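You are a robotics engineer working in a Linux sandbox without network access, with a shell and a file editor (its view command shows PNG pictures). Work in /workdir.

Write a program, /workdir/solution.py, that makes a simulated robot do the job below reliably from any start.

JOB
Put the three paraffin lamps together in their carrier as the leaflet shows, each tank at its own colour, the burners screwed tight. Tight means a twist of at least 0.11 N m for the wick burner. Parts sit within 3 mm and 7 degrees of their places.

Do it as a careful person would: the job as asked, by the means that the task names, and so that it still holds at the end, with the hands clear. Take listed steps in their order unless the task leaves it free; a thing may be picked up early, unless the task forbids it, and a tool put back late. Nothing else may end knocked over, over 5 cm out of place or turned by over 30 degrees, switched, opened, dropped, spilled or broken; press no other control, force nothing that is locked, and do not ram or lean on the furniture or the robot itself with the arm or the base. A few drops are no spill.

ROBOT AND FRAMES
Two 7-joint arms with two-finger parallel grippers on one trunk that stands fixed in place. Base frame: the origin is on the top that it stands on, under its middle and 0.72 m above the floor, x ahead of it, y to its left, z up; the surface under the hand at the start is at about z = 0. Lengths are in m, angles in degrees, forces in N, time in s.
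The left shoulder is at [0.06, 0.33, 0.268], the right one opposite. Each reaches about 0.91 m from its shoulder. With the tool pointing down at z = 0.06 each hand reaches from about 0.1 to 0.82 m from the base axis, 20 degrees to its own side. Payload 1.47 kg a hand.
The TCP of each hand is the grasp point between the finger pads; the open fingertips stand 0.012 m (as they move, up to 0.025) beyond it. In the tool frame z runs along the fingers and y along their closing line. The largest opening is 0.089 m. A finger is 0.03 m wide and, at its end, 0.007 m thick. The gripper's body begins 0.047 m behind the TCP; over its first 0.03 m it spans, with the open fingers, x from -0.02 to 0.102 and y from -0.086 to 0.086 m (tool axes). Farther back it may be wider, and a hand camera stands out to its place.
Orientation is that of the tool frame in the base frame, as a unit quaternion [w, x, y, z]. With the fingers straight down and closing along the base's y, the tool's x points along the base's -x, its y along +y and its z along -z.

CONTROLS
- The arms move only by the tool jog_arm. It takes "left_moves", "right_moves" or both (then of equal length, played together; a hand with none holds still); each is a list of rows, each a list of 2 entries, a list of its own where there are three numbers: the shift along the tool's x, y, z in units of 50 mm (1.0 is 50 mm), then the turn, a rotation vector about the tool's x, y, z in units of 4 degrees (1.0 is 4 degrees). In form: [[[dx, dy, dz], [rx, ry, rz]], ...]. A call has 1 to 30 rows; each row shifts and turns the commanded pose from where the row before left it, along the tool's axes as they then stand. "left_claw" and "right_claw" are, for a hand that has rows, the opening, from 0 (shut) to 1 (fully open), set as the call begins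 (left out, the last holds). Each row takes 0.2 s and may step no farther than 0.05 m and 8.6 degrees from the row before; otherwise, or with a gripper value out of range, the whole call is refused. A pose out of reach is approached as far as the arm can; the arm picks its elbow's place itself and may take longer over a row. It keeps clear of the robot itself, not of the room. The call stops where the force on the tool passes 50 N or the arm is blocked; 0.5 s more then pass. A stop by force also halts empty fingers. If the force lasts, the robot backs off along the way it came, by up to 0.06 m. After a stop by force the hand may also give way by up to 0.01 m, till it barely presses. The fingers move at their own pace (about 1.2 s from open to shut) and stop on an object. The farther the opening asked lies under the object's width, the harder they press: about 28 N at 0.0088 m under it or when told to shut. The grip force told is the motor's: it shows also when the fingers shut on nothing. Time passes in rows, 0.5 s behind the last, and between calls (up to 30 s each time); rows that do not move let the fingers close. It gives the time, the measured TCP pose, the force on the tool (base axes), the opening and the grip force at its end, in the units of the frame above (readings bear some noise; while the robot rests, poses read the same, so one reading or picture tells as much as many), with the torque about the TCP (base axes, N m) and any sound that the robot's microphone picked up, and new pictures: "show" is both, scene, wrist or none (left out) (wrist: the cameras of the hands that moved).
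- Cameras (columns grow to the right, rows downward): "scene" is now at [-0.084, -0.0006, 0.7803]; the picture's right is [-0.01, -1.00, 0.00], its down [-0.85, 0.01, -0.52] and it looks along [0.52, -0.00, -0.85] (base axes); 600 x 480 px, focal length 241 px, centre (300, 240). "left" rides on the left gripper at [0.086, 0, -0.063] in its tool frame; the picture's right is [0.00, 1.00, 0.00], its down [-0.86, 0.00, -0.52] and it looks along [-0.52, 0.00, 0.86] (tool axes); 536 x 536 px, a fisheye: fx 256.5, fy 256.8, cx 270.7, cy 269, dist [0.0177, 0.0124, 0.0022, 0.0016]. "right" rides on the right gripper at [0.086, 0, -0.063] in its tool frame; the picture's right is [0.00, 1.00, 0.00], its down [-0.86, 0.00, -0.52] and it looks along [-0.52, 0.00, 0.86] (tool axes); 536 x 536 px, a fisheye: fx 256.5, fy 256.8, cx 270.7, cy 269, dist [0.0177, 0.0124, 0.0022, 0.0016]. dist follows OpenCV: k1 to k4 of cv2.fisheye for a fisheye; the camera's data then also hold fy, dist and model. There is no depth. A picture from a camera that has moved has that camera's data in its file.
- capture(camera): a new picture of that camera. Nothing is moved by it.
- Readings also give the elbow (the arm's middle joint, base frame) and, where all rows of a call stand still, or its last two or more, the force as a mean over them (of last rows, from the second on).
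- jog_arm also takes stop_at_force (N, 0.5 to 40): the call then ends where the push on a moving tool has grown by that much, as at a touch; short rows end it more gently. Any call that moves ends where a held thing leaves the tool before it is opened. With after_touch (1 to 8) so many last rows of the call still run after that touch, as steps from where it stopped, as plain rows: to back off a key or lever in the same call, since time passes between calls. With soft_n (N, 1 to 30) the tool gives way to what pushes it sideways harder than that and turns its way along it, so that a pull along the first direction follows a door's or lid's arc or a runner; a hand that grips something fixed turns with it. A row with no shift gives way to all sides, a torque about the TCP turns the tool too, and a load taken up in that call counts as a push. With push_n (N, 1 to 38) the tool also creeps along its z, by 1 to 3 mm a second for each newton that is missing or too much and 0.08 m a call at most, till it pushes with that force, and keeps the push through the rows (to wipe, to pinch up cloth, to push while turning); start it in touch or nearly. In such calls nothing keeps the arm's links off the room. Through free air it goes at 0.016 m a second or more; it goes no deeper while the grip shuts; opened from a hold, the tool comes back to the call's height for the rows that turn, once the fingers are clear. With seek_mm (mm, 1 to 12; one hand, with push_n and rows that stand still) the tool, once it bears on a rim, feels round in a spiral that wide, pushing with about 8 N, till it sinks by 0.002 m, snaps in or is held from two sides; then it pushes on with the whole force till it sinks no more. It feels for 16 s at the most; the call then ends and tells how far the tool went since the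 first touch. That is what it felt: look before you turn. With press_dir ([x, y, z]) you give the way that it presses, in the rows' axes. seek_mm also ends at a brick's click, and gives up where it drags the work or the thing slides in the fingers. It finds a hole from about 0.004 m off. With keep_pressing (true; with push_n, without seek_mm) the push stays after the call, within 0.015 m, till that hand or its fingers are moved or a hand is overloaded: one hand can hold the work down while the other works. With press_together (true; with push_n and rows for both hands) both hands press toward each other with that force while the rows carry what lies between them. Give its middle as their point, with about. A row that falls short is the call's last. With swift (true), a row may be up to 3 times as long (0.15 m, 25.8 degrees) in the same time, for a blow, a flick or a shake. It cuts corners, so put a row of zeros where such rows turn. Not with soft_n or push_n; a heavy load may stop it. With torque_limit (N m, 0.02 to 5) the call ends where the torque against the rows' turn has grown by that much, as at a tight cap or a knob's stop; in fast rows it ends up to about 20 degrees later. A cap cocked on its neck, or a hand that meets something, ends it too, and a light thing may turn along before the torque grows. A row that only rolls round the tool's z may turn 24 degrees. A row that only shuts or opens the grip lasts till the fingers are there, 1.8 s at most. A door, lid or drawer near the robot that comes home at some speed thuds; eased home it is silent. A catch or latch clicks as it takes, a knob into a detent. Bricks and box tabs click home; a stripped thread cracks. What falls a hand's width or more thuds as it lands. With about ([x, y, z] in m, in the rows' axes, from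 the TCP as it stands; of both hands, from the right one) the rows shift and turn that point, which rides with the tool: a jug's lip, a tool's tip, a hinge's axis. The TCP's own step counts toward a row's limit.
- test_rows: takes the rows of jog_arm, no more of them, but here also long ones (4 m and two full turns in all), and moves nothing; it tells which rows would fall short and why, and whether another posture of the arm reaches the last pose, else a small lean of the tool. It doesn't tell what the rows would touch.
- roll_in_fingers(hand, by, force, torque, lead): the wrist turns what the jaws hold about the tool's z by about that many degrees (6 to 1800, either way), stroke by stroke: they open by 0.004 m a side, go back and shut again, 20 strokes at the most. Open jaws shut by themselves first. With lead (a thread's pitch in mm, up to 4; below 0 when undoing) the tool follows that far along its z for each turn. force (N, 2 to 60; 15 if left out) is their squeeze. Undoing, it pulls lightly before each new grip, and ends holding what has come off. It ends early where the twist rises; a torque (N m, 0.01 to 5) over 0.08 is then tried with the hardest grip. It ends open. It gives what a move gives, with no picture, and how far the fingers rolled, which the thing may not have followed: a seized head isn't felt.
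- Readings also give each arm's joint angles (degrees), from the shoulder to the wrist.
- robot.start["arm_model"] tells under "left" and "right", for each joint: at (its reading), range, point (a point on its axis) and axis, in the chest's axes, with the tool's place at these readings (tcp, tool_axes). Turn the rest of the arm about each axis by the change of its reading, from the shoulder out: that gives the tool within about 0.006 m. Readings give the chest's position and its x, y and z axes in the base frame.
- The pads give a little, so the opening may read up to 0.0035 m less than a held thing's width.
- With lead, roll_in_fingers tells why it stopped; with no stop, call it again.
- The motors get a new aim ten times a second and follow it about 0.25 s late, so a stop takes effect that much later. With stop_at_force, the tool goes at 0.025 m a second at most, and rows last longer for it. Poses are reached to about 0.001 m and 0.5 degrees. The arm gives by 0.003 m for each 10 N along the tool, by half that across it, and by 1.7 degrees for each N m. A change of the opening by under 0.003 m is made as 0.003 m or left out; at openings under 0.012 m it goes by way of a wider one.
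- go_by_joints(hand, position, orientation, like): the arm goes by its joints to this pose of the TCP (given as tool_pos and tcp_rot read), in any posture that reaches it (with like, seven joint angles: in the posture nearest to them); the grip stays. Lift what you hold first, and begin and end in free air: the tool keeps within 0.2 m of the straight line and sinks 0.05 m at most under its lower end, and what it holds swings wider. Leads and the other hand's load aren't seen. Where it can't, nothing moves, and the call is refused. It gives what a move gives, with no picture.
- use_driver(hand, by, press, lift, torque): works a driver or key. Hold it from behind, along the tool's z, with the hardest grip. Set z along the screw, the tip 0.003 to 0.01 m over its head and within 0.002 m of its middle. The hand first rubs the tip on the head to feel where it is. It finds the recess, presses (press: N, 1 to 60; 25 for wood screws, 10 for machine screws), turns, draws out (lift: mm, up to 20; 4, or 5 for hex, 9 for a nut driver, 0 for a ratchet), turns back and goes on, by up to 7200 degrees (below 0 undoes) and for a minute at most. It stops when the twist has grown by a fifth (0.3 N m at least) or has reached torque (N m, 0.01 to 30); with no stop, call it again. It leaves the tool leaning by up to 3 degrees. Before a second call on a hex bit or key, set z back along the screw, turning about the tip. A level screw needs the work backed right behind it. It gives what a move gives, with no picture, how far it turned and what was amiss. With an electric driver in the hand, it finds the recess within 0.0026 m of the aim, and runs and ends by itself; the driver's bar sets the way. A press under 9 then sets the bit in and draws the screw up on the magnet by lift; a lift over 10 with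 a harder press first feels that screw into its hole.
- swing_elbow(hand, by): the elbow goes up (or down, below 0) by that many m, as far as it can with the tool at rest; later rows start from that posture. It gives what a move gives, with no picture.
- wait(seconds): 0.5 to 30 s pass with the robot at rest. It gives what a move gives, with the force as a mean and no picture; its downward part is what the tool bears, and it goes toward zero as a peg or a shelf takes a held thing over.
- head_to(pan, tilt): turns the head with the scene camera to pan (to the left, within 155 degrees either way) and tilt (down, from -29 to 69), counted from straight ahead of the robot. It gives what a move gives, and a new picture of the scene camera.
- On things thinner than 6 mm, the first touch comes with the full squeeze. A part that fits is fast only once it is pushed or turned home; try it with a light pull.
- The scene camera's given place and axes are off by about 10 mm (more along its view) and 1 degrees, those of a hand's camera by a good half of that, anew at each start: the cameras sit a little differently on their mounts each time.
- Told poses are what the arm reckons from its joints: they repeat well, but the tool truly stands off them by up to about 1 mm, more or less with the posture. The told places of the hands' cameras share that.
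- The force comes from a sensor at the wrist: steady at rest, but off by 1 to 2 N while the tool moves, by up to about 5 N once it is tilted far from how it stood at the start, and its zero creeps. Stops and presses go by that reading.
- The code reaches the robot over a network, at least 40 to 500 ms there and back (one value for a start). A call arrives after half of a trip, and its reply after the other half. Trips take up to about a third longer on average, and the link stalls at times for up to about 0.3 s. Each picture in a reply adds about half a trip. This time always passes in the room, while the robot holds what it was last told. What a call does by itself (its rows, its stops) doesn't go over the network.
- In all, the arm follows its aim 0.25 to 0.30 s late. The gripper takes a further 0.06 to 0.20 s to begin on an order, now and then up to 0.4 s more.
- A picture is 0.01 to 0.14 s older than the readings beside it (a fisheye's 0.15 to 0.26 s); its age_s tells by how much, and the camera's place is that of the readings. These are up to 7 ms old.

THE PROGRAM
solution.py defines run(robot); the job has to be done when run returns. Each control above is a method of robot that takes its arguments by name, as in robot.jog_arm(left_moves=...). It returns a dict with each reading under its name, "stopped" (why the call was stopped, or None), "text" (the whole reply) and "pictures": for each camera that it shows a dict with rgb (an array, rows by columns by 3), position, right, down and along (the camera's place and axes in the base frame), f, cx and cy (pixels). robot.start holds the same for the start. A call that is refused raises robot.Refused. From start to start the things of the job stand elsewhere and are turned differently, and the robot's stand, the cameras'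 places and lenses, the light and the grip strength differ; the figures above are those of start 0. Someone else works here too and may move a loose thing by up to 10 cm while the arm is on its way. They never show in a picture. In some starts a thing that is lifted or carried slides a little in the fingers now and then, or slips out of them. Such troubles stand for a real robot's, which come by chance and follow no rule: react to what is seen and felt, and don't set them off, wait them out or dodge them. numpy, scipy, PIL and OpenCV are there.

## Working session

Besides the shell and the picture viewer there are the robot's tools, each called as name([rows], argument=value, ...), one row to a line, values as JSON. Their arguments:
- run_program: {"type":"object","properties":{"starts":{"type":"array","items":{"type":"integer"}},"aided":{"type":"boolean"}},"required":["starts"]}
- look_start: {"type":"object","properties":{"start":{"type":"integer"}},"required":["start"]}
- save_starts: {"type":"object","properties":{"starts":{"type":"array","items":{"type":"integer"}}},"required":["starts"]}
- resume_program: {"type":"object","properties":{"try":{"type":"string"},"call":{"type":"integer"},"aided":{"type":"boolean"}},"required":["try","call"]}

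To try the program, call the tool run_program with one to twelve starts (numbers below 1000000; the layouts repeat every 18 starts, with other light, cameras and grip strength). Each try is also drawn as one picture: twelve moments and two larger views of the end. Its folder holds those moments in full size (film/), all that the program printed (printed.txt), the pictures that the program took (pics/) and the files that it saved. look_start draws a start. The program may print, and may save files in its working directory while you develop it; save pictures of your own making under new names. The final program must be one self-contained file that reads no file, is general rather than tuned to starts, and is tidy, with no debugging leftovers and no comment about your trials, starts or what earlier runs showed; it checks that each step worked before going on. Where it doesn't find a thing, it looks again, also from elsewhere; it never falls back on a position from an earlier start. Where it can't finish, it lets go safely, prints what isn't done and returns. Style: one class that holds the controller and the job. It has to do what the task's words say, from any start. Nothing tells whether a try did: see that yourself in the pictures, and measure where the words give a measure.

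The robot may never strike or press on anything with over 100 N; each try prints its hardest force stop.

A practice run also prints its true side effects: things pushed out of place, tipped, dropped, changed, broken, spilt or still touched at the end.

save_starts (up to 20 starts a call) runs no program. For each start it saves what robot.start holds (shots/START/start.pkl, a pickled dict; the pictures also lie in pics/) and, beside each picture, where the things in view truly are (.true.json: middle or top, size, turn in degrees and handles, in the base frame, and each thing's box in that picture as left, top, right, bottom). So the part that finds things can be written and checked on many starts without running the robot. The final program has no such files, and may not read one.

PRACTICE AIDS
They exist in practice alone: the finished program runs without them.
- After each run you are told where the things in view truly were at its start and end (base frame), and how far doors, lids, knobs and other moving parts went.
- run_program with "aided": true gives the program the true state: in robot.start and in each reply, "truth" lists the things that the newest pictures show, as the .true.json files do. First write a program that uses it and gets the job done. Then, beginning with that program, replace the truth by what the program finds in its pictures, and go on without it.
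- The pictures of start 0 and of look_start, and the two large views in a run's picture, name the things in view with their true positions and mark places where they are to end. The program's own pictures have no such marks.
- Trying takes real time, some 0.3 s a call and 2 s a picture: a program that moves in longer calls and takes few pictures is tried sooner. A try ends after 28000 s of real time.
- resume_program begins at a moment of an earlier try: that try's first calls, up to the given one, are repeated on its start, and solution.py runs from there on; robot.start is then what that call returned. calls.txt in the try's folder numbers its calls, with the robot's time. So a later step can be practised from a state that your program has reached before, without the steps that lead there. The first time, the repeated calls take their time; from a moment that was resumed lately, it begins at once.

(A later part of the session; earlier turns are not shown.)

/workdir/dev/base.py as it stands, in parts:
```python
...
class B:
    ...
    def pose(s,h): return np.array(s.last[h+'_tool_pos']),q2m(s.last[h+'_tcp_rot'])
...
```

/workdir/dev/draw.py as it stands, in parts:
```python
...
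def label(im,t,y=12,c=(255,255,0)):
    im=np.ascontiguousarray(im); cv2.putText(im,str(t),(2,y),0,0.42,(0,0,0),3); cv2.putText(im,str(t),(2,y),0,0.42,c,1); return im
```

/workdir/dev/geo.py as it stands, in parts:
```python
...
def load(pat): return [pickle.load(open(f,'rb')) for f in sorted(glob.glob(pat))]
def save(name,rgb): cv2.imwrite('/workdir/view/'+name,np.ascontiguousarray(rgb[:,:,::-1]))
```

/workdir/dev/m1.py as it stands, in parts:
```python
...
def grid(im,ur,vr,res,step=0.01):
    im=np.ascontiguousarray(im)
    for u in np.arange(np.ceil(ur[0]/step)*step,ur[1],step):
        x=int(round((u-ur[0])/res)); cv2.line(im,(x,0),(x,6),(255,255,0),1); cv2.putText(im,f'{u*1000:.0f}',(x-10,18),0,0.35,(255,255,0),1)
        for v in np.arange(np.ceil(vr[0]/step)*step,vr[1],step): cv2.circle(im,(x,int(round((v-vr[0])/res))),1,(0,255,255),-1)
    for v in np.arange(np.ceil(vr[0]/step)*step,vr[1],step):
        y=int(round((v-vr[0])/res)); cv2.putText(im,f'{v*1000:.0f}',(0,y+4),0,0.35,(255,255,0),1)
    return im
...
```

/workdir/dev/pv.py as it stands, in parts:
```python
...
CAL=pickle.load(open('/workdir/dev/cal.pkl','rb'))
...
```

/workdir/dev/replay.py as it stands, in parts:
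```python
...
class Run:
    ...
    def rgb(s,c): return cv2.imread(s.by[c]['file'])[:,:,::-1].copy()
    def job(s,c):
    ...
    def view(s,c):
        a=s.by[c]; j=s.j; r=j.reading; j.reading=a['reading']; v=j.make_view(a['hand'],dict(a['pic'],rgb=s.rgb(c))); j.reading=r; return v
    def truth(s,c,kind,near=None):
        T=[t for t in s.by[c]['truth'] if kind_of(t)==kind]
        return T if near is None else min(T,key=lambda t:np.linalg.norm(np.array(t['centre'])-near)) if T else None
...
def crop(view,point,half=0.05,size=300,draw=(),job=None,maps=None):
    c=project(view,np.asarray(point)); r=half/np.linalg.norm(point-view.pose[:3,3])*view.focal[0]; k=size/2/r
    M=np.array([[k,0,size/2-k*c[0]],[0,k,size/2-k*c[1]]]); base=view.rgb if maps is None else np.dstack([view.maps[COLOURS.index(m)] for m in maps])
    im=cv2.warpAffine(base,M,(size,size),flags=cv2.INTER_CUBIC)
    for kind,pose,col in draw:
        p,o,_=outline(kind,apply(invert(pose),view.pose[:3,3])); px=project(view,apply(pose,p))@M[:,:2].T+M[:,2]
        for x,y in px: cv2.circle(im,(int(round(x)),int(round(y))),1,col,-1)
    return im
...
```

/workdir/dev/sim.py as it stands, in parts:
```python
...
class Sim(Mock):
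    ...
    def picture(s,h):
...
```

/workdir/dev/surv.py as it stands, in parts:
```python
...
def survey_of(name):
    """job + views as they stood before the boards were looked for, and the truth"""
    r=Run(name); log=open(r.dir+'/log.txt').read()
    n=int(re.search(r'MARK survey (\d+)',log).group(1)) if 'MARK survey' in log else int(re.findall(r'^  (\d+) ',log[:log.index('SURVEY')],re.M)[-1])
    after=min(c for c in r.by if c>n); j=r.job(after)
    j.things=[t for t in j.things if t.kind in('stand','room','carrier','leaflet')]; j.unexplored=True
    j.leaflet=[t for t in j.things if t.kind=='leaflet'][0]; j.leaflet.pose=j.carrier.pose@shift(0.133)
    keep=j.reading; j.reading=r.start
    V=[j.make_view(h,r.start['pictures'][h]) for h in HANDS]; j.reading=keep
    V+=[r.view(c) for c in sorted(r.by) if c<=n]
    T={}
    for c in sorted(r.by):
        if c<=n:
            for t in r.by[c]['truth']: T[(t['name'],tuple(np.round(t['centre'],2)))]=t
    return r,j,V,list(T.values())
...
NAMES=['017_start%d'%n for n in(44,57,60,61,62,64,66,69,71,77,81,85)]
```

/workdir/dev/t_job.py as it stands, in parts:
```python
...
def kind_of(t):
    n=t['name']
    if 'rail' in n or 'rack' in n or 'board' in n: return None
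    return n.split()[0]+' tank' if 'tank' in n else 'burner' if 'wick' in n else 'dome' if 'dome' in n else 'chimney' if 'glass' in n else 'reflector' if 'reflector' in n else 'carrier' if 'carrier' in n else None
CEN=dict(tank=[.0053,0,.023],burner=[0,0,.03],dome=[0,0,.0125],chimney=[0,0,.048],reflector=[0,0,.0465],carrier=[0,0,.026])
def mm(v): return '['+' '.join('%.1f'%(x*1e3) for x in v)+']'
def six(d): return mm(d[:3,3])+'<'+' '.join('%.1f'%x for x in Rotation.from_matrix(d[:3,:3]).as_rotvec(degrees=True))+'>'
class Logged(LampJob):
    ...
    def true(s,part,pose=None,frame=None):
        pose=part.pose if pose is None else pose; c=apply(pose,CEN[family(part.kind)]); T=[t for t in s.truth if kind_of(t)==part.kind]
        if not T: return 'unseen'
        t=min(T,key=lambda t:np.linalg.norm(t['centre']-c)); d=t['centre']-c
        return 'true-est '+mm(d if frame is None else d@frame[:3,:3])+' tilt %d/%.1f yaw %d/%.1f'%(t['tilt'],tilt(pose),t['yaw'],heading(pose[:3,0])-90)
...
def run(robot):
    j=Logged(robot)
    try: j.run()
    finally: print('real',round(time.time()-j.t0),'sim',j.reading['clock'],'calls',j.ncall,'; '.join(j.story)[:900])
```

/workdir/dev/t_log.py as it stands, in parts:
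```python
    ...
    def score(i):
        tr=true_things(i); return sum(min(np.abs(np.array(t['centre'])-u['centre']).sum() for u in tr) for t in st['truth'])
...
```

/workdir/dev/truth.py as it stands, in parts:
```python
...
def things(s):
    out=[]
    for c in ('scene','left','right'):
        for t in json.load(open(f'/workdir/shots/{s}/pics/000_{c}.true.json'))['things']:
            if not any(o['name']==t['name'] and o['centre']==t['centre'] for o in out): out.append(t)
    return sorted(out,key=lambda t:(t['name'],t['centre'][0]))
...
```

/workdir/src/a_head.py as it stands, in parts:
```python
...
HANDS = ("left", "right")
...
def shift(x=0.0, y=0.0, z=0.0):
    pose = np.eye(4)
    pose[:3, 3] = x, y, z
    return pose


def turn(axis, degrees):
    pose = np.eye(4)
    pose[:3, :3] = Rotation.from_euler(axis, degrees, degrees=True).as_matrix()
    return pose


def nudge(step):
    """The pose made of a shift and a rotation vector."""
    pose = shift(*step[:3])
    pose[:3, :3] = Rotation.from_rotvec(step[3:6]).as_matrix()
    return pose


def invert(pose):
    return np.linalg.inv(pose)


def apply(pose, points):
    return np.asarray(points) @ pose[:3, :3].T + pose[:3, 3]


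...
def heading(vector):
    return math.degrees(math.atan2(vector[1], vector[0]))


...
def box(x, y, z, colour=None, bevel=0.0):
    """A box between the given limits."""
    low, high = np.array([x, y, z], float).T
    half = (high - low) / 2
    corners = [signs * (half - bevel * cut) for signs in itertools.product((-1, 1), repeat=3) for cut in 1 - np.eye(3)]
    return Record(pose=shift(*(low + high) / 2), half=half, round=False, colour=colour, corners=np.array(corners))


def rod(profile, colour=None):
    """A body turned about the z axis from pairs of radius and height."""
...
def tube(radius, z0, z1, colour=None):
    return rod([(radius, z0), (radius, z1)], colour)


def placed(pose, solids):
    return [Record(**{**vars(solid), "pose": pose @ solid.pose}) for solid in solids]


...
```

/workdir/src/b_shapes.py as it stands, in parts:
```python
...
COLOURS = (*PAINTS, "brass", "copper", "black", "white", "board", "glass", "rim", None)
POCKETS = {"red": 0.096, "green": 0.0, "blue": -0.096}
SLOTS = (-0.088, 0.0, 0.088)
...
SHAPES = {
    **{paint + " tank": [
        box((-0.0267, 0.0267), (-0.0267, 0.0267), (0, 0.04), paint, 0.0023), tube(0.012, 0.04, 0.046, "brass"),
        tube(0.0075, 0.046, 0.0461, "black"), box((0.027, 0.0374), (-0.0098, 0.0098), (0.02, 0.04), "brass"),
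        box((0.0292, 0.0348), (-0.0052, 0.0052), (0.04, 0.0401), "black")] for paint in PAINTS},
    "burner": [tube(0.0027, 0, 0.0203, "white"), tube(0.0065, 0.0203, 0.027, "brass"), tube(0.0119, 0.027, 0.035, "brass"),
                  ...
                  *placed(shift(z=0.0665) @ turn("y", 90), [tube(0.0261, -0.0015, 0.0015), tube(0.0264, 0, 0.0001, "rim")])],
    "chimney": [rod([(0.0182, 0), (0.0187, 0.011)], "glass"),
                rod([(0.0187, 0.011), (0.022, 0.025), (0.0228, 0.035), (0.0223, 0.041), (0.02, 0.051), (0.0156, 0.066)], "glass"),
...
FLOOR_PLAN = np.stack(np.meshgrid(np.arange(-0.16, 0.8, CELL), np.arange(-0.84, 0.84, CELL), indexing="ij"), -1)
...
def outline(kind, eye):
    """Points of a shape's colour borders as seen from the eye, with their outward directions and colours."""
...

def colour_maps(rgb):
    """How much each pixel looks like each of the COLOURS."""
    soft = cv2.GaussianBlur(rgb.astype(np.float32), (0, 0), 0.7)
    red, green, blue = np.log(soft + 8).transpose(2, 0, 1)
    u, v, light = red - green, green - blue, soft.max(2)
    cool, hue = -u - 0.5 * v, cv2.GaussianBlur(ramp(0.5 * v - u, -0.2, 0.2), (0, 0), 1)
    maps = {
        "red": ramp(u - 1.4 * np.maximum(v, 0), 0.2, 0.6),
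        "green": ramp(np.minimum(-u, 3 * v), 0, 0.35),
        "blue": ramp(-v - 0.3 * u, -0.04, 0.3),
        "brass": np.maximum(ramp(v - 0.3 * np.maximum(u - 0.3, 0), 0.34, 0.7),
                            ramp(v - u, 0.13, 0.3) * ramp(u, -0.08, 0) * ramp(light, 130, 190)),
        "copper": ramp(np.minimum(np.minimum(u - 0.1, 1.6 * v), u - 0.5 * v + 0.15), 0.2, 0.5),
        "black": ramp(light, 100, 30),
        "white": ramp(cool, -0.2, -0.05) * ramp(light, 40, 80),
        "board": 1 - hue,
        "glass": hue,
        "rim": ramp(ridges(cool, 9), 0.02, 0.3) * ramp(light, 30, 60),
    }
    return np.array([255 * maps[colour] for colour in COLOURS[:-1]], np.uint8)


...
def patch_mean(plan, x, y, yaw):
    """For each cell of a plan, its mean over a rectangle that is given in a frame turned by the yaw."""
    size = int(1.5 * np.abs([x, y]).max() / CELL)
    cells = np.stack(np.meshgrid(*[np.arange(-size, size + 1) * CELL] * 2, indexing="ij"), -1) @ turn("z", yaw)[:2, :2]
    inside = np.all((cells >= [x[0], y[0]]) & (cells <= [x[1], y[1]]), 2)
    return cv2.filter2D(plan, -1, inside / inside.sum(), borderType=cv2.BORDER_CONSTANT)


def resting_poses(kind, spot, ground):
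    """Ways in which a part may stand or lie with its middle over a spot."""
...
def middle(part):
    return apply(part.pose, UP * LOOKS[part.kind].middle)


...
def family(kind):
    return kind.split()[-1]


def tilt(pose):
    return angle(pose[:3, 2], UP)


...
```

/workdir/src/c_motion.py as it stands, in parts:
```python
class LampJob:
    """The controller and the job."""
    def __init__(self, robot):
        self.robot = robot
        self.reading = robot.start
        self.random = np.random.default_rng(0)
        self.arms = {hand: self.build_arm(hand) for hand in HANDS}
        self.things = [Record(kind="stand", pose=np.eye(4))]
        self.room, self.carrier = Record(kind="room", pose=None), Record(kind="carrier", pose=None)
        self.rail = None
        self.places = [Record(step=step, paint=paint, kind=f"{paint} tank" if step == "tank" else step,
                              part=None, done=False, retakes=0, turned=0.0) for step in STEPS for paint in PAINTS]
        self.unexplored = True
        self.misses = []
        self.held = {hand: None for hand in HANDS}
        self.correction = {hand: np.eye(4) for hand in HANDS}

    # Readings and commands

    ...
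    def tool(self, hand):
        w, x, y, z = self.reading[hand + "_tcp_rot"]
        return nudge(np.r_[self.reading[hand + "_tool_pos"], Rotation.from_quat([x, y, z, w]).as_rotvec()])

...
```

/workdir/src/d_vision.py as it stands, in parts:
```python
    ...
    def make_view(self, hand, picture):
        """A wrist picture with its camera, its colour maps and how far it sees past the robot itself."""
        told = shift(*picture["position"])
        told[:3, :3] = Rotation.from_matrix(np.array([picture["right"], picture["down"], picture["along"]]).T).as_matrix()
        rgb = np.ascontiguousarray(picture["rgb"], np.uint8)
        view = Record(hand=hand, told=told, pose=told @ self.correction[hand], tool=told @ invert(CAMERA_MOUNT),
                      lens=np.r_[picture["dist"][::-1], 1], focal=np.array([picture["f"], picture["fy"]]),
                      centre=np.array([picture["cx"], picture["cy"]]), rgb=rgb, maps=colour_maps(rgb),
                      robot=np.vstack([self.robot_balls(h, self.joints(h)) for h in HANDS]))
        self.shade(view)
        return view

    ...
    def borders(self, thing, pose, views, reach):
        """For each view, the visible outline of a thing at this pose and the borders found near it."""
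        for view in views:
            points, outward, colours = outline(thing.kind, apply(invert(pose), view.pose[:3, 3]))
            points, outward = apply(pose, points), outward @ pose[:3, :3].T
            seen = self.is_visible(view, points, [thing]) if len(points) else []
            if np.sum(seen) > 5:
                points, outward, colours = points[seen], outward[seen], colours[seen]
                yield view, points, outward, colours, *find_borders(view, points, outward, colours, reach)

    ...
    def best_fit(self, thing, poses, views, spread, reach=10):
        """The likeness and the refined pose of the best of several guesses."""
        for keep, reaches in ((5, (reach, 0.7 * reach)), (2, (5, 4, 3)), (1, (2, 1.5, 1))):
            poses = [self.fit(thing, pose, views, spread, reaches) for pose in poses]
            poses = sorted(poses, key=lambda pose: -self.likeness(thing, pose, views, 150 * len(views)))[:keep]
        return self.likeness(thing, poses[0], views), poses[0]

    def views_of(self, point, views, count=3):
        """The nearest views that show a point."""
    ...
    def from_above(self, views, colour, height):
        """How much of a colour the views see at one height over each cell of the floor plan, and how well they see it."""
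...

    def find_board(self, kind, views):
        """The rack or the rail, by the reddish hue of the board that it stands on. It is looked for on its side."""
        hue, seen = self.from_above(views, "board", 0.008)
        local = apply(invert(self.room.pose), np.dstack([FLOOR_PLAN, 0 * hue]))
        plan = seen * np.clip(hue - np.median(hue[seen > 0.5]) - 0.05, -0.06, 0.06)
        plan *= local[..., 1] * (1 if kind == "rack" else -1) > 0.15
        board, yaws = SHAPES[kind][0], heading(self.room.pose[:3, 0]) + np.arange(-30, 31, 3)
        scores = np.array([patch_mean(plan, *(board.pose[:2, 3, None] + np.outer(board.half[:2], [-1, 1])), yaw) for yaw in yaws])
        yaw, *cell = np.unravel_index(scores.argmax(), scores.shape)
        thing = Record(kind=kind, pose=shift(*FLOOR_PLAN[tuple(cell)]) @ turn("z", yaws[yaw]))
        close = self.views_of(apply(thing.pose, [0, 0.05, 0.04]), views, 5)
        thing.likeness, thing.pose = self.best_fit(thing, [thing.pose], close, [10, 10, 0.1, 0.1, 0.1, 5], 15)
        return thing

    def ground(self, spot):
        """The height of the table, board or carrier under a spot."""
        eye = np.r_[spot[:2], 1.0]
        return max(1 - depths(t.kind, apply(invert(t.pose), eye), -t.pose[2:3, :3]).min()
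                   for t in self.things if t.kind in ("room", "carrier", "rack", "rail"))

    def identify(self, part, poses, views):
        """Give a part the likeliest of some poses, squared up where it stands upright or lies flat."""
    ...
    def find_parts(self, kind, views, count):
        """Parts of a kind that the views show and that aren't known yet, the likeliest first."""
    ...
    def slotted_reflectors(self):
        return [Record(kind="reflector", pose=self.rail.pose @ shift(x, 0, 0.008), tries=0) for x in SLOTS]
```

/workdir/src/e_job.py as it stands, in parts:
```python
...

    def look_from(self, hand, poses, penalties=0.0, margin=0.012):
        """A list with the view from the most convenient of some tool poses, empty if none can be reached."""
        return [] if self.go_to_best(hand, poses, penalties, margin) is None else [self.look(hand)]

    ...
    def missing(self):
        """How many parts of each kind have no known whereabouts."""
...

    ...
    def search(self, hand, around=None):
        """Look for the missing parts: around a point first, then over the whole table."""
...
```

```bash
cd /workdir; cp -r src /tmp/src017; python - <<'E'
import re
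p='src/b_shapes.py'; s=open(p).read()
s=s.replace('''def colour_maps(rgb):
    """How much each pixel looks like each of the COLOURS."""
    soft = cv2.GaussianBlur(rgb.astype(np.float32), (0, 0), 0.7)
    red, green, blue''','''def colour_cast(rgb):
    """How much more red, green and blue than wood has the wooden things in a picture show."""
    levels = np.log(rgb[::4, ::4].reshape(-1, 3) + 8.0)
    tints = levels - levels[:, 1:2]
    wooden = (tints[:, 0] > -0.05) & (tints[:, 0] < 0.6) & (tints[:, 2] < -0.1) & (tints[:, 2] > -0.8) & (levels[:, 1] > 4.3)
    return np.exp(np.median(np.vstack([tints[wooden] - WOOD_TINT, np.zeros(3)]), 0))


def colour_maps(rgb):
    """How much each pixel looks like each of the COLOURS."""
    soft = cv2.GaussianBlur(rgb.astype(np.float32), (0, 0), 0.7)
    red, green, blue''')
s=s.replace('''POCKETS = {''','''WOOD_TINT = (0.15, 0.0, -0.24)
POCKETS = {''')
open(p,'w').write(s)
p='src/d_vision.py'; s=open(p).read()
s=s.replace('''        rgb = np.ascontiguousarray(picture["rgb"], np.uint8)
''','''        rgb = np.ascontiguousarray(picture["rgb"], np.uint8)
        self.casts[hand] = [*self.casts[hand], colour_cast(rgb)][:6]
''').replace('''rgb=rgb, maps=colour_maps(rgb),
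''','''rgb=rgb,
                      maps=colour_maps((rgb + 8.0) / np.median(self.casts[hand], 0) - 8),
''')
old=s[s.index('    def find_board'):s.index('    def ground')]
new='''    def find_board(self, kind, views):
        """The rack or the rail, by the reddish hue of the board that it stands on. It is looked for on its side."""
        hue, seen = self.from_above(views, "board", 0.008)
        hue -= np.median(hue[seen > 0.5])
        local = apply(invert(self.room.pose), np.dstack([FLOOR_PLAN, 0 * hue]))
        plan = seen * np.clip(hue - 0.07, -0.07, 0.07) * (np.abs(hue - 0.1) < 0.3) * (np.abs(local[..., 1]) > 0.16)
        limits = SHAPES[kind][0].pose[:2, 3, None] + np.outer(SHAPES[kind][0].half[:2], [-1, 1])
        yaws = heading(self.room.pose[:3, 0]) + np.arange(-30, 31, 3)
        scores = np.array([patch_mean(plan, *limits, yaw) - 0.8 * patch_mean(plan, *(limits + [-0.03, 0.03]), yaw) for yaw in yaws])
        scores *= local[..., 1] * (1 if kind == "rack" else -1) > 0.15
        bests = [(score.max(), yaw, FLOOR_PLAN.reshape(-1, 2)[score.argmax()]) for score, yaw in zip(scores, yaws)]
        guesses = [shift(*spot) @ turn("z", yaw) for _, yaw, spot in sorted(bests, key=lambda best: -best[0])[:5]]
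        thing = Record(kind=kind)
        close = self.views_of(apply(guesses[0], [0, 0.05, 0.04]), views, 5)
        thing.likeness, thing.pose = self.best_fit(thing, guesses, close, [10, 10, 0.1, 0.1, 0.1, 5], 15)
        return thing

'''
s=s.replace(old,new); open(p,'w').write(s)
p='src/c_motion.py'; s=open(p).read()
s=s.replace('''        self.correction = {hand: np.eye(4) for hand in HANDS}
''','''        self.correction = {hand: np.eye(4) for hand in HANDS}
        self.casts = {hand: [] for hand in HANDS}
'''); open(p,'w').write(s)
E
cat dev/tsurvey.py
cat >> dev/surv.py <<'E'
def old_survey(n):
    from data import load
    D=load(n); CAL=pickle.load(open('/workdir/dev/cal.pkl','rb'))
    class R: start=D['start']
    j=LampJob(R)
    for h in HANDS: j.correction[h]=nudge(CAL[n,h][:6])
    V=[];T={}
    for s in D['shots']:
        j.reading=s['reading']; v=j.make_view(s['hand'],s['pic']); v.tag=s['tag']; v.truth=s['truth'] or []; V.append(v)
        for t in v.truth: T.setdefault((t['name'],tuple(np.round(t['centre'],2))),t)
    car=[t for t in T.values() if t['name']=='lamp carrier'][0]['centre']
    j.room.pose=j.carrier.pose=shift(car[0],car[1]); j.leaflet=Record(kind='leaflet',pose=j.carrier.pose@shift(0.133)); j.things+=[j.room,j.carrier,j.leaflet]
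    return None,j,V,list(T.values())
E
export OMP_NUM_THREADS=1 OPENBLAS_NUM_THREADS=1; cat > /tmp/a.py <<'E'
exec(open('/workdir/dev/surv.py').read())
import time
for n in NAMES:
    r,j,V,T=survey_of(n); C=invert(j.carrier.pose); t0=time.time()
    out=[j.find_board(k,V) for k in('rack','rail')]
    print(n[-2:],[np.median(j.casts[h],0).round(2) for h in HANDS],*['%s %s %.2f'%(t.kind,six(C@t.pose),t.likeness) for t in out],'%.1fs'%(time.time()-t0))
E
python /tmp/a.py
```

```text
from pv import *
for n in map(int,sys.argv[1:]):
    j,V=setup(n,False); t0=time.time()
    j.carrier=Record(kind='carrier'); j.room=Record(pose=None)
    P=j.find_carrier(V[:2])
    print('==',n,'carrier',None if P is None else ((P[:3,3]-[*j.car[:2],0])*1e3).round(1),None if P is None else round(heading(P[:3,0]),1),round(time.time()-t0,1))
    if P is None: P=shift(*j.car[:2])
    P=shift(*P[:2,3])@turn('z',heading(P[:3,0]))
    j.carrier.pose=P; j.room=Record(kind='room',pose=P); j.things+=[j.room,j.carrier,Record(kind='leaflet',pose=P@shift(0.133))]
    for h in HANDS:
        vs=[v for v in V if v.hand==h and v.tag[:3] in('cal','sur','sta')]
        P=j.fit(j.carrier,j.carrier.pose,vs,[10,10,0.01,0.01,0.01,3],[30,20,12,8,5,3,2,1,1],calibrate=h)
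        for v in V: v.pose=v.told@j.correction[v.hand]
        j.carrier.pose=P; c=j.correction[h]
        print('  cal',h,(np.r_[c[:3,3],Rotation.from_matrix(c[:3,:3]).as_rotvec()]-CAL[n,h][:6]).round(4)*1e3,((P[:3,3]-[*j.car[:2],0])*1e3).round(1),round(heading(P[:3,0]),2),round(j.likeness(j.carrier,P,vs),2))
    j.room.pose=P; j.things[-1].pose=P@shift(0.133)
    vs=[v for v in V if v.tag[:3] in('sur','sta') or v.tag=='cal4']
    for v in vs: j.shade(v)
    lf=j.things[-1]; l,L=j.best_fit(lf,[lf.pose],vs,[10,10,.1,.1,2,3],15); d=invert(P)@L; print('  leaflet',round(l,2),(d[:3,3]*1e3).round(1),Rotation.from_matrix(d[:3,:3]).as_rotvec(degrees=True).round(1))
    for k in('rack','rail'):
        b=j.find_board(k,vs); j.things.append(b); print('  ',k,(invert(P)@b.pose)[:2,3].round(3),round(heading(b.pose[:3,0]),1),round(b.likeness,2),round(time.time()-t0,1))
    T=[t for v in V[:2]+vs for t in v.truth if kind_of(t)]
    for k in[p+' tank' for p in PAINTS]+['burner','dome','chimney']:
        F=j.find_parts(k,vs,tries=2 if 'tank' in k else 6); need=1 if 'tank' in k else 3; s=''
        for i,f in enumerate(F[:need+2]):
            cen=apply(f.pose,[0.005,0,0.023] if 'tank' in k else [0,0,dict(burner=.03,dome=.0125,chimney=.048)[k]])
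            t=min([t for t in T if kind_of(t)==k],key=lambda t:np.linalg.norm(t['centre']-cen)); e=np.linalg.norm(t['centre']-cen)*1e3
            s+=' | %s%.2f e%.0f t%.0f/%d'%('' if (e<12)==(i<need) else '!!',f.likeness,e,angle(f.pose[:3,2],UP),t['tilt'])+(' y%.0f'%((heading(f.pose[:3,0])-t['yaw']-90+180)%360-180) if 'tank' in k and i==0 else '')
        j.things+=F[:need]; print('  ',k,s,round(time.time()-t0,1),flush=True)
44 [array([1.03, 1.  , 0.97]), array([0.98, 1.  , 1.01])] rack [39.4 279.0 -0.0]<0.0 0.0 0.7> 0.58 rail [41.1 -402.9 -0.0]<-0.0 -0.0 0.2> 0.62 2.7s
57 [array([1.1 , 1.  , 0.96]), array([0.96, 1.  , 1.04])] rack [60.1 286.4 -0.0]<0.0 -0.0 0.4> 0.45 rail [40.2 -401.9 -0.0]<-0.0 0.0 0.2> 0.66 2.8s
60 [array([1.19, 1.  , 0.92]), array([1.02, 1.  , 0.98])] rack [49.2 313.3 0.0]<0.0 -0.0 -1.8> 0.57 rail [42.8 -401.4 0.0]<0.0 0.0 0.4> 0.73 3.0s
61 [array([1.02, 1.  , 0.96]), array([0.99, 1.  , 1.01])] rack [39.0 279.8 -0.0]<0.0 0.0 -0.2> 0.53 rail [40.2 -402.4 0.0]<0.0 0.0 0.1> 0.74 2.7s
62 [array([1.05, 1.  , 0.95]), array([1.  , 1.  , 0.99])] rack [39.0 279.5 -0.0]<0.0 -0.0 0.7> 0.57 rail [42.9 -402.6 -0.0]<-0.0 0.0 0.4> 0.68 3.0s
64 [array([1.01, 1.  , 0.99]), array([0.94, 1.  , 1.03])] rack [40.6 292.4 -0.0]<0.0 -0.0 1.0> 0.58 rail [41.2 -401.6 -0.0]<-0.0 0.0 0.3> 0.67 2.8s
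66 [array([1.  , 1.  , 0.99]), array([0.97, 1.  , 1.04])] rack [38.9 277.7 -0.0]<0.1 -0.0 0.1> 0.66 rail [42.7 -401.6 -0.0]<-0.0 0.0 0.4> 0.67 2.8s
69 [array([1.  , 1.  , 0.99]), array([1.03, 1.  , 0.98])] rack [39.0 280.2 -0.0]<0.0 -0.0 -0.4> 0.54 rail [40.6 -401.5 -0.0]<-0.0 0.0 0.1> 0.70 2.7s
71 [array([1.05, 1.  , 0.94]), array([0.96, 1.  , 1.02])] rack [38.7 280.3 -0.0]<0.0 -0.0 0.6> 0.43 rail [42.2 -402.3 -0.0]<-0.0 0.0 0.4> 0.67 2.9s
77 [array([0.95, 1.  , 1.03]), array([1.01, 1.  , 1.01])] rack [21.7 286.4 0.0]<0.0 -0.0 -0.9> 0.47 rail [40.5 -401.5 0.0]<-0.0 0.0 0.1> 0.64 2.9s
81 [array([1.01, 1.  , 0.97]), array([1.01, 1.  , 1.  ])] rack [54.1 320.1 -0.0]<0.1 -0.0 8.1> 0.64 rail [40.2 -401.8 -0.0]<-0.0 0.0 0.1> 0.66 2.7s
85 [array([1.01, 1.  , 0.97]), array([0.99, 1.  , 1.02])] rack [33.6 300.5 -0.0]<0.0 -0.0 -2.0> 0.56 rail [41.0 -401.3 -0.0]<0.0 0.0 0.3> 0.63 2.6s
```

```bash
cd /workdir; export OMP_NUM_THREADS=1 OPENBLAS_NUM_THREADS=1; cat > dev/esurv.py <<'E'
exec(open('/workdir/dev/surv.py').read())
import time
def ev(n):
    if isinstance(n,int):
        r,j,V,T=old_survey(n); T=[t for v in V if v.tag[:3] in('sur','sta','cal') for t in v.truth]; V=[v for v in V if v.tag[:3] in('sur','sta') or v.tag=='cal4']
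    else:
        r,j,V,T=survey_of(n); V=[v for v in V if v.tool[2,3]>0.2]
    C=invert(j.carrier.pose); t0=time.time(); out=str(n)[-2:]
    l,j.leaflet.pose=j.best_fit(j.leaflet,[j.leaflet.pose],V,[10,10,0.1,0.1,2,3],15); d=C@j.leaflet.pose
    out+=' leaf %.2f %s %.1f'%(l,mm(d[:2,3]),heading(d[:3,0]))
    B=[j.find_board(k,V) for k in('rack','rail')]; j.rail=B[1]; j.things+=B+j.slotted_reflectors(); out+=' boards %.2f %.2f'%(B[0].likeness,B[1].likeness)
    for k,count in j.missing().items():
        F=j.find_parts(k,V,3+count); out+=' |'+k[:3]
        for i,f in enumerate(F):
            cen=apply(f.pose,CEN[family(k)]); t=min([t for t in T if kind_of(t)==k],key=lambda t:np.linalg.norm(t['centre']-cen)); e=np.linalg.norm(t['centre']-cen)*1e3
            bad=e>8 or abs(tilt(f.pose)-t['tilt'])>8
            out+=' '+('(' if i>=count else '!!' if bad else '')+'%.2f'%f.likeness+('/e%.0f/t%.0f:%d'%(e,tilt(f.pose),t['tilt']) if bad else '')
        if len(F)<count: out+=' MISSING'
        j.things+=F[:count]
    print(out,'%.0fs'%(time.time()-t0),flush=True)
L=[a if '_' in a else int(a) for a in sys.argv[1:]] if sys.argv[1] not in('new','old') else NAMES if sys.argv[1]=='new' else [19,20,21,23,24,26,27,28,30,31,33,35]
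for n in L: ev(n)
E
(python dev/esurv.py new > /tmp/e1.txt 2>&1 & python dev/esurv.py old > /tmp/e2.txt 2>&1; wait); cat /tmp/e1.txt /tmp/e2.txt
```

```text
Still running in the background as job /tmp/bash_jobs.1000/157947c0b3ff (pid 2283).
```

```bash
cat /tmp/e1.txt /tmp/e2.txt
```

```text
44 leaf 0.76 [129.1 -0.4] 0.2 boards 0.59 0.62 |red 0.89 |gre 0.85 |blu 0.87 (0.50/e519/t148:0 |bur 0.63 0.62 0.60 |dom 0.85 0.81 0.79 |chi 0.81 0.53 0.52 47s
57 leaf 0.77 [127.2 0.0] 0.1 boards 0.45 0.66 |red 0.87 |gre 0.77 |blu 0.83 |bur !!0.65/e3/t8:0 0.65 0.55 |dom 0.76 0.72 0.63 |chi 0.83 0.79 0.64 52s
60 leaf 0.70 [151.0 5.8] 2.7 boards 0.57 0.75 |red 0.90 |gre 0.83 |blu 0.85 |bur 0.78 0.70 0.69 (0.36/e28/t10:62 |dom 0.81 0.75 0.57 |chi 0.80 0.76 0.63 48s
61 leaf 0.75 [127.6 -0.4] 0.3 boards 0.55 0.75 |red 0.87 |gre 0.81 |blu 0.86 |bur 0.72 0.69 !!0.66/e3/t13:0 |dom 0.85 0.76 0.68 |chi 0.79 0.78 0.76 49s
62 leaf 0.75 [128.3 -0.0] 0.5 boards 0.59 0.68 |red 0.88 |gre 0.84 |blu 0.86 |bur 0.73 0.58 0.55 |dom 0.81 0.78 0.68 |chi 0.75 0.52 0.50 48s
64 leaf 0.74 [154.4 6.2] 0.4 boards 0.58 0.67 |red 0.88 |gre 0.85 |blu 0.80 |bur 0.76 0.66 0.62 |dom 0.81 0.77 0.70 |chi 0.80 0.74 0.73 52s
66 leaf 0.70 [139.1 0.5] 0.1 boards 0.66 0.67 |red 0.80 |gre 0.83 |blu 0.74 |bur 0.75 0.45 0.41 |dom 0.85 0.80 0.76 |chi 0.81 0.63 0.58 45s
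69 leaf 0.67 [128.5 0.6] 0.3 boards 0.54 0.69 |red 0.89 |gre 0.86 |blu 0.84 |bur 0.66 0.64 0.57 |dom 0.86 0.83 0.79 |chi 0.80 0.79 0.77 38s
71 leaf 0.75 [135.1 -1.3] -0.1 boards 0.44 0.67 |red 0.81 |gre 0.83 |blu 0.78 |bur 0.68 !!0.65/e5/t19:0 0.59 |dom 0.82 0.78 0.75 |chi 0.76 0.67 0.54 52s
77 leaf 0.75 [141.5 5.5] 0.1 boards 0.47 0.64 |red 0.89 |gre 0.84 |blu 0.87 |bur 0.70 0.63 0.62 |dom 0.81 0.71 0.71 |chi 0.83 0.79 0.73 54s
81 leaf 0.77 [128.4 -0.1] 0.2 boards 0.64 0.66 |red 0.87 |gre 0.84 |blu 0.80 |bur 0.68 0.65 0.63 |dom 0.79 0.78 0.72 |chi 0.87 0.83 0.49 47s
85 leaf 0.76 [127.8 1.0] 0.1 boards 0.56 0.63 |red 0.88 |gre 0.83 |blu 0.82 |bur 0.66 !!0.65/e4/t16:0 0.64 |dom 0.86 0.85 0.77 |chi 0.81 0.80 0.67 55s
19 leaf 0.75 [131.2 0.1] -0.1 boards 0.59 0.63 |red 0.87 |gre 0.83 |blu 0.85 |bur 0.65 0.61 0.50 |dom 0.78 0.75 0.66 |chi 0.81 0.81 0.81 48s
20 leaf 0.80 [129.8 1.8] -0.3 boards 0.60 0.60 |red 0.89 |gre 0.80 |blu 0.86 |bur 0.73 0.71 0.54 |dom 0.84 0.81 0.78 |chi 0.82 0.79 0.67 48s
21 leaf 0.78 [129.4 -0.4] -0.0 boards 0.46 0.64 |red 0.89 |gre !!0.83/e10/t163:15 |blu 0.86 |bur 0.68 0.66 0.60 |dom 0.84 0.79 0.73 |chi 0.83 0.78 0.73 52s
23 leaf 0.79 [142.6 5.5] 0.1 boards 0.47 0.67 |red 0.88 |gre 0.81 |blu 0.85 |bur 0.72 0.62 0.61 |dom 0.85 0.79 0.74 |chi 0.84 0.83 0.77 50s
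24 leaf 0.73 [152.0 5.1] 2.4 boards 0.56 0.71 |red 0.88 |gre 0.81 |blu 0.86 |bur 0.74 0.71 0.64 |dom 0.84 0.81 0.74 |chi 0.86 0.82 0.57 47s
26 leaf 0.76 [129.7 -0.1] 0.1 boards 0.60 0.65 |red 0.89 |gre 0.83 |blu 0.88 |bur 0.71 0.61 0.58 |dom 0.86 0.83 0.72 |chi 0.78 0.57 0.54 52s
27 leaf 0.76 [127.9 0.6] -0.0 boards 0.63 0.64 |red 0.88 |gre 0.85 |blu 0.84 |bur 0.74 0.71 0.65 |dom 0.76 0.73 0.72 |chi 0.86 0.78 0.47 43s
28 leaf 0.78 [155.3 5.7] 0.3 boards 0.56 0.60 |red 0.83 |gre 0.80 |blu 0.77 |bur 0.70 0.65 !!0.49/e3/t72:83 |dom 0.82 0.80 0.75 |chi 0.82 0.75 0.74 37s
30 leaf 0.78 [139.6 -0.5] -0.2 boards 0.70 0.68 |red 0.81 |gre 0.80 |blu 0.73 |bur 0.69 0.39 0.38 |dom 0.84 0.82 0.78 |chi 0.83 0.74 0.67 41s
31 leaf 0.78 [129.2 0.3] -0.1 boards 0.60 0.62 |red 0.91 |gre 0.83 |blu 0.79 |bur 0.67 0.63 0.62 |dom 0.82 0.81 0.65 |chi 0.83 0.82 0.67 47s
33 leaf 0.72 [128.7 -0.6] 0.1 boards 0.54 0.72 |red 0.86 |gre 0.82 |blu 0.83 |bur 0.68 0.66 0.57 (0.33/e172/t64:0 |dom 0.85 0.81 0.80 |chi 0.82 0.79 0.62 48s
35 leaf 0.77 [136.3 -1.8] -0.2 boards 0.47 0.62 |red 0.79 |gre 0.84 |blu 0.78 |bur 0.68 0.65 0.64 |dom 0.75 0.73 0.71 (0.50/e682/t93:0 |chi 0.83 0.67 0.60 56s
```

```bash
cd /workdir; ls shots | head -30; ls shots/0 shots/0/pics; python - <<'E'
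import glob,json
for s in range(18):
    T={}
    for f in glob.glob(f'/workdir/shots/{s}/**/*.true.json',recursive=True):
        d=json.load(open(f)); d=d if isinstance(d,list) else d.get('things',d)
        for t in d: T[(t['name'],tuple(t.get('centre',t.get('middle',[]))))]=t
    print(s,*['%s:%s'%(k,[t['tilt'] for t in T.values() if t['name'].endswith(k)]) for k in('tank','burner','dome','chimney','reflector')])
E
```

```text
0
1
10
11
12
13
14
15
16
17
2
3
4
5
6
7
8
9
shots/0:
pics
start.pkl

shots/0/pics:
000_left.json
000_left.png
000_left.true.json
000_right.json
000_right.png
000_right.true.json
000_scene.json
000_scene.png
000_scene.true.json
0 tank:[0, 10, 0] burner:[0, 74, 62] dome:[0, 0, 0] chimney:[0, 0, 0] reflector:[1, 1, 1]
1 tank:[0, 11, 0] burner:[0, 62, 74] dome:[0, 0, 0] chimney:[0, 0, 0] reflector:[1, 1, 1]
2 tank:[0, 0, 0] burner:[0, 62, 62] dome:[0, 0, 0] chimney:[0, 0, 0] reflector:[1, 1, 1]
3 tank:[9, 15, 12] burner:[0, 0, 62] dome:[0, 0, 0] chimney:[0, 0, 0] reflector:[1, 1, 1]
4 tank:[0, 0, 0] burner:[0, 0, 62] dome:[0, 0, 0] chimney:[0, 0, 0] reflector:[1, 1, 1]
5 tank:[0, 0, 0] burner:[0, 74, 0] dome:[0, 0, 0] chimney:[0, 0, 0] reflector:[1, 1, 1]
6 tank:[0, 11, 0] burner:[0, 62, 0] dome:[0, 0, 0] chimney:[0, 0, 0] reflector:[1, 1, 1]
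7 tank:[0, 13, 0] burner:[0, 0, 62] dome:[0, 0, 0] chimney:[0, 0, 0] reflector:[1, 1, 1]
8 tank:[0, 10, 0] burner:[62, 62, 0] dome:[0, 0, 0] chimney:[0, 0, 0] reflector:[1, 1, 1]
9 tank:[0, 12, 0] burner:[0, 62, 75] dome:[0, 0, 0] chimney:[0, 0, 0] reflector:[1, 1, 1]
10 tank:[0, 0, 11] burner:[0, 83, 62] dome:[0, 0, 0] chimney:[0, 0, 0] reflector:[1, 1, 1]
11 tank:[8, 0, 13] burner:[0, 0, 62] dome:[0, 0, 0] chimney:[0, 0, 0] reflector:[1, 1, 1]
12 tank:[0, 10, 0] burner:[62, 62, 62] dome:[0, 0, 0] chimney:[0, 0, 0] reflector:[1, 1, 1]
13 tank:[0, 0, 12] burner:[0, 75, 75] dome:[22, 25, 0] chimney:[0, 0, 98] reflector:[1, 1, 1]
14 tank:[0, 11, 0] burner:[0, 62, 62] dome:[0, 0, 0] chimney:[0, 0, 0] reflector:[1, 1, 1]
15 tank:[0, 0, 0] burner:[0, 0, 62] dome:[0, 0, 0] chimney:[0, 0, 0] reflector:[1, 1, 1]
16 tank:[0, 8, 0] burner:[62, 0, 62] dome:[0, 0, 0] chimney:[0, 0, 0] reflector:[1, 1, 1]
17 tank:[16, 8, 8] burner:[62, 0, 0] dome:[0, 0, 0] chimney:[0, 0, 98] reflector:[1, 1, 1]
```

```bash
cd /workdir; export OMP_NUM_THREADS=1 OPENBLAS_NUM_THREADS=1; cat > dev/flat.py <<'E'
exec(open('/workdir/dev/surv.py').read())
def cases():
    for n in NAMES:
        r=Run(n); L=[l for l in open(r.dir+'/log.txt') if l.startswith('MARK')]
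        M=[(l.split()[1],int(l.split()[2]),l) for l in L]; seen=[]
        for i,(k,c,l) in enumerate(M):
            if k=='close':
                t=eval(l[l.index('{'):]); d=M[i-1][1]; e=M[i+1][1]
                if any(np.linalg.norm(np.array(t['centre'])-s)<0.01 for s in seen): continue
                seen.append(np.array(t['centre']))
                yield Record(name=n,run=r,truth=t,at=eval(M[i-1][2][M[i-1][2].index('['):]),search=[x for x in sorted(r.by) if d<x<=c],close=[x for x in sorted(r.by) if c<x<=e and r.by[x]['stack'][-3:-1]==['look_at','look_from']][:2],
                   over=[x for x in sorted(r.by) if x>M[-1][1]])
E
cat > /tmp/a.py <<'E'
exec(open('/workdir/dev/flat.py').read())
ims=[]
for c in cases():
    print(c.name,c.truth['centre'],c.truth['yaw'],c.truth['tilt'],c.truth['foot_top_z'],c.search,c.close)
    j=c.run.job(c.search[0]); p=np.array(c.truth['centre'])
    ims+=[label(crop(c.run.view(x),p,0.075,200),c.name[-2:]+' %d'%x) for x in c.search[:2]+c.close[:2]]
save('a.png',grid(ims,8))
E
python /tmp/a.py
```

```text
017_start44 [-0.02, -0.147, 0.002] -67.0 90 [0.0, 0.003] [83, 85, 87] []
017_start57 [0.352, -0.21, 0.01] -45.0 90 [0.008, 0.011] [75, 78, 80] []
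017_start60 [0.281, -0.3, 0.006] -105.0 87 [-0.004, 0.017] [69, 72, 75] []
017_start61 [0.378, -0.357, 0.01] -136.0 90 [0.008, 0.011] [80, 82, 85] []
017_start62 [0.195, -0.295, 0.01] -165.0 90 [0.008, 0.011] [69, 71, 73] []
017_start62 [0.27, -0.211, 0.002] -72.0 90 [0.0, 0.003] [90, 92, 94] []
017_start64 [0.169, -0.319, 0.002] 167.0 90 [0.0, 0.003] [82, 84, 87] []
017_start66 [0.434, -0.169, 0.01] 92.0 90 [0.008, 0.011] [75, 77, 79] []
017_start66 [0.169, -0.099, 0.002] -41.0 90 [0.0, 0.003] [98, 100, 102] []
017_start69 [0.188, -0.449, 0.01] -74.0 90 [0.008, 0.011] [81, 83, 85] []
017_start71 [0.327, -0.416, 0.028] -24.0 90 [0.026, 0.029] [68, 71, 73] []
017_start71 [0.293, -0.312, 0.01] -103.0 90 [0.008, 0.011] [90, 92, 95] []
017_start77 [0.373, -0.106, 0.008] -115.0 84 [-0.005, 0.021] [91, 93, 97] []
017_start81 [0.366, -0.197, 0.002] -78.0 90 [0.0, 0.003] [88, 91, 93] []
017_start85 [0.342, -0.106, 0.008] -92.0 90 [-0.001, 0.016] [76, 79, 82] []
```

View /workdir/view/a.png

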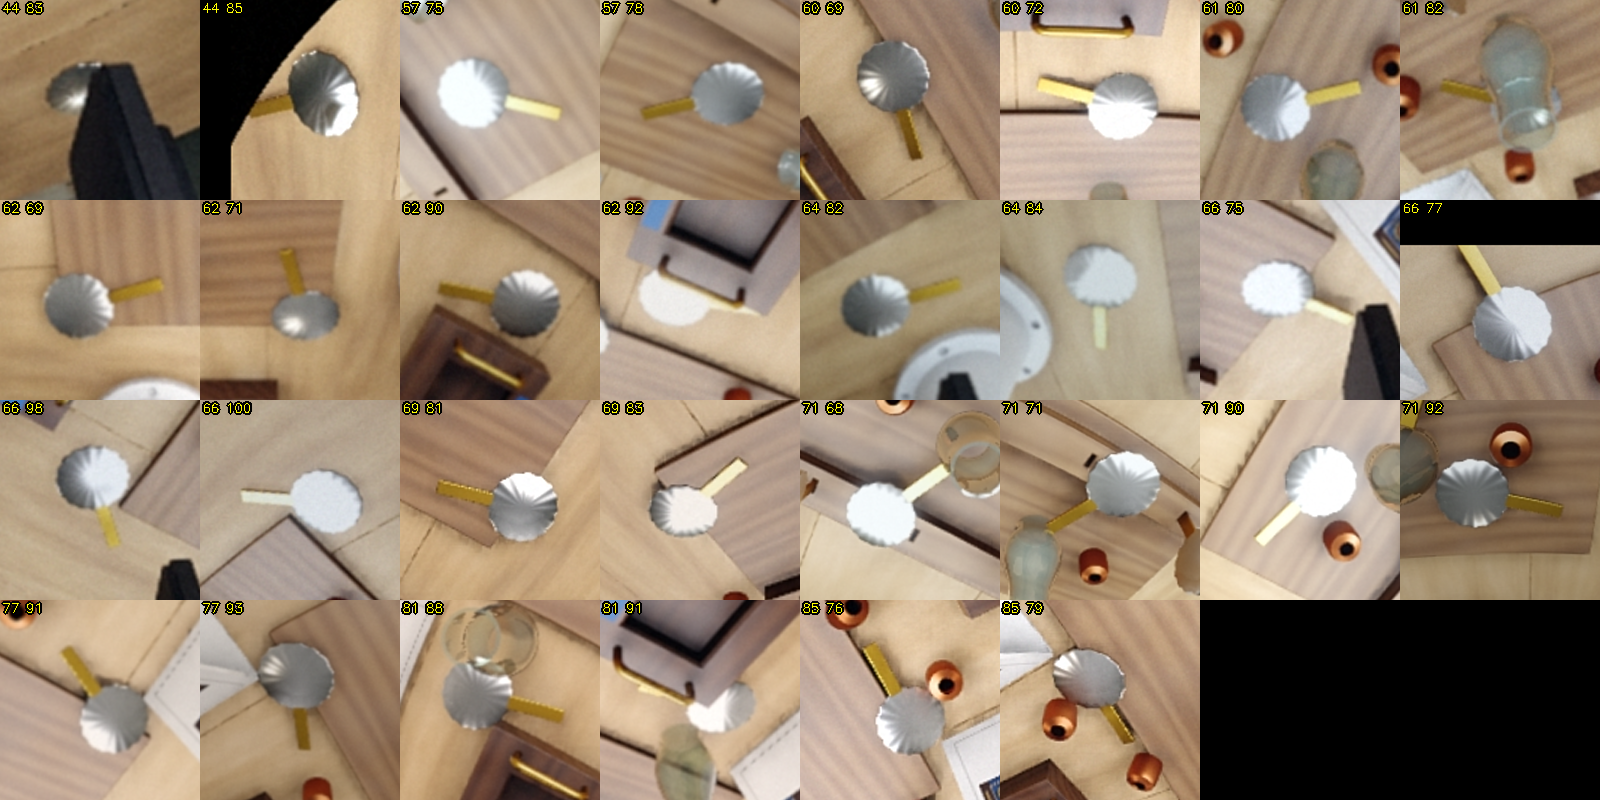

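```bash
cd /workdir; export OMP_NUM_THREADS=1 OPENBLAS_NUM_THREADS=1; python - <<'E'
p='src/b_shapes.py'; s=open(p).read()
s=s.replace('''    "chimney": [rod([(0.0182''','''    "fallen reflector": [box((-0.0008, 0.0008), (-0.0049, 0.0049), (0, 0.042), "brass"),
                         *placed(shift(z=0.0665) @ turn("y", 90), [tube(0.0261, -0.0015, 0.0015, "white")])],
    "chimney": [rod([(0.0182''',1)
open(p,'w').write(s)
p='src/d_vision.py'; s=open(p).read()
s=s.replace('''        for view in views:
            points, outward, colours = outline(thing.kind, apply(invert(pose), view.pose[:3, 3]))
''','''        shape = "fallen reflector" if thing.kind == "reflector" and abs(pose[2, 0]) > 0.7 else thing.kind
        for view in views:
            points, outward, colours = outline(shape, apply(invert(pose), view.pose[:3, 3]))
''')
open(p,'w').write(s)
p='dev/flat.py'; s=open(p).read()
s=s.replace(" and r.by[x]['stack'][-3:-1]==['look_at','look_from']"," and 'look_at' in r.by[x]['stack']")
open(p,'w').write(s)
E
cat > dev/eflat.py <<'E'
exec(open('/workdir/dev/flat.py').read())
import time
def err(f,t):
    d=apply(f.pose,CEN['reflector'])-t['centre']; y=(heading(f.pose[:3,2])-t['yaw']+45)%90-45
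    return '%.2f %s y%.0f t%.0f/%d r%.0f'%(f.likeness,mm(d),y,tilt(f.pose),t['tilt'],np.degrees(np.arcsin(f.pose[2,1])))
ims=[];last=None
for c in cases():
    if c.name!=last: r,j0,V0,T=survey_of(c.name); B=[j0.find_board(k,V0) for k in('rack','rail')]; last=c.name
    j=c.run.job(c.search[0]); j.casts=j0.casts; j.rail=B[1]
    j.things=[t for t in j.things if t.kind not in('rack','rail','reflector')]+B
    for p in j.slotted_reflectors():
        if any(kind_of(t)=='reflector' and t['tilt']<10 and np.linalg.norm(t['centre'][:2]-p.pose[:2,3])<0.02 for x in c.search+c.close for t in c.run.by[x]['truth']): j.things.append(p)
    V=[c.run.view(x) for x in c.search]; t0=time.time(); out=c.name[-2:]+' '
    for n in(2,3):
        F=j.find_parts('reflector',V[:n],4); G=[f for f in F if np.linalg.norm(apply(f.pose,CEN['reflector'])-c.truth['centre'])<0.045]
        out+='| %d: %s others %s '%(n,err(G[0],c.truth) if G else 'NONE',['%.2f%s'%(f.likeness,'' if tilt(f.pose)>20 else 'u') for f in F if not G or f is not G[0]])
        if G: break
    C=[c.run.view(x) for x in c.close]
    if G and C:
        f=G[0]; j.things.append(f); spot=middle(f); j.identify(f,[f.pose,*resting_poses(f.kind,spot[:2],j.ground(spot))],C); out+='|| close %d '%len(C)+err(f,c.truth)
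        ims+=[label(crop(v,np.array(c.truth['centre']),0.06,240,[('fallen reflector',f.pose,(255,0,0))]),c.name[-2:]) for v in C]
    print(out,'%.0fs'%(time.time()-t0),flush=True)
save('a.png',grid(ims,7))
E
python dev/eflat.py
```

```text
44 | 2: 0.66 [-0.4 0.2 -0.5] y-0 t90/90 r0 others [] || close 2 0.76 [-1.7 0.3 -0.5] y-0 t90/90 r0 1s
57 | 2: 0.76 [-1.0 -0.0 -0.5] y-0 t90/90 r0 others [] || close 2 0.74 [-0.8 0.2 -0.5] y0 t90/90 r0 1s
60 | 2: 0.70 [-1.1 1.0 0.5] y0 t89/87 r-13 others [] || close 2 0.68 [-1.2 1.0 1.3] y0 t87/87 r-16 1s
61 | 2: 0.78 [-1.2 0.3 -0.4] y-1 t90/90 r-0 others [] || close 2 0.45 [-14.0 -5.5 -0.4] y-42 t90/90 r-0 2s
62 | 2: 0.75 [-2.8 -0.8 -5.5] y-7 t88/90 r7 others [] || close 2 0.61 [0.4 -1.6 -0.6] y1 t90/90 r-0 1s
62 | 2: 0.67 [0.4 -0.2 -0.5] y2 t90/90 r-0 others ['0.67'] || close 2 0.64 [0.8 0.0 -0.5] y0 t90/90 r0 1s
64 | 2: 0.71 [-0.6 -0.9 -0.5] y0 t90/90 r-0 others ['0.59'] || close 2 0.72 [-1.0 -0.4 -0.5] y0 t90/90 r-0 1s
66 | 2: 0.66 [0.9 0.4 -0.5] y1 t90/90 r-0 others [] || close 2 0.75 [1.1 0.4 -0.5] y0 t90/90 r0 1s
66 | 2: 0.69 [-0.9 -1.0 -0.5] y-1 t90/90 r0 others ['0.62'] || close 2 0.65 [-0.6 -0.6 -0.5] y-0 t90/90 r-0 1s
69 | 2: 0.67 [-2.8 5.6 -8.5] y14 t90/90 r-0 others [] || close 2 0.74 [-2.9 5.2 -8.5] y13 t90/90 r-0 1s
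71 | 2: 0.65 [-0.1 -0.5 -1.5] y-0 t90/90 r0 others [] || close 2 0.70 [0.4 -0.7 -1.5] y0 t90/90 r-0 2s
71 | 2: 0.63 [0.5 -1.1 -0.5] y0 t90/90 r-0 others ['0.47'] || close 2 0.63 [0.2 -1.0 -0.5] y0 t90/90 r0 2s
77 | 2: 0.79 [-0.2 1.4 -0.9] y1 t84/84 r-15 others [] || close 2 0.72 [-0.4 1.3 -0.2] y1 t83/84 r-16 1s
81 | 2: 0.83 [-1.4 -0.5 -0.5] y-0 t90/90 r0 others [] || close 2 0.66 [-1.4 4.3 -0.5] y-16 t90/90 r0 1s
85 | 2: 0.73 [-1.4 -0.4 -0.5] y1 t88/90 r-13 others [] || close 2 0.69 [-0.7 -0.4 0.8] y1 t90/90 r-18 1s
```

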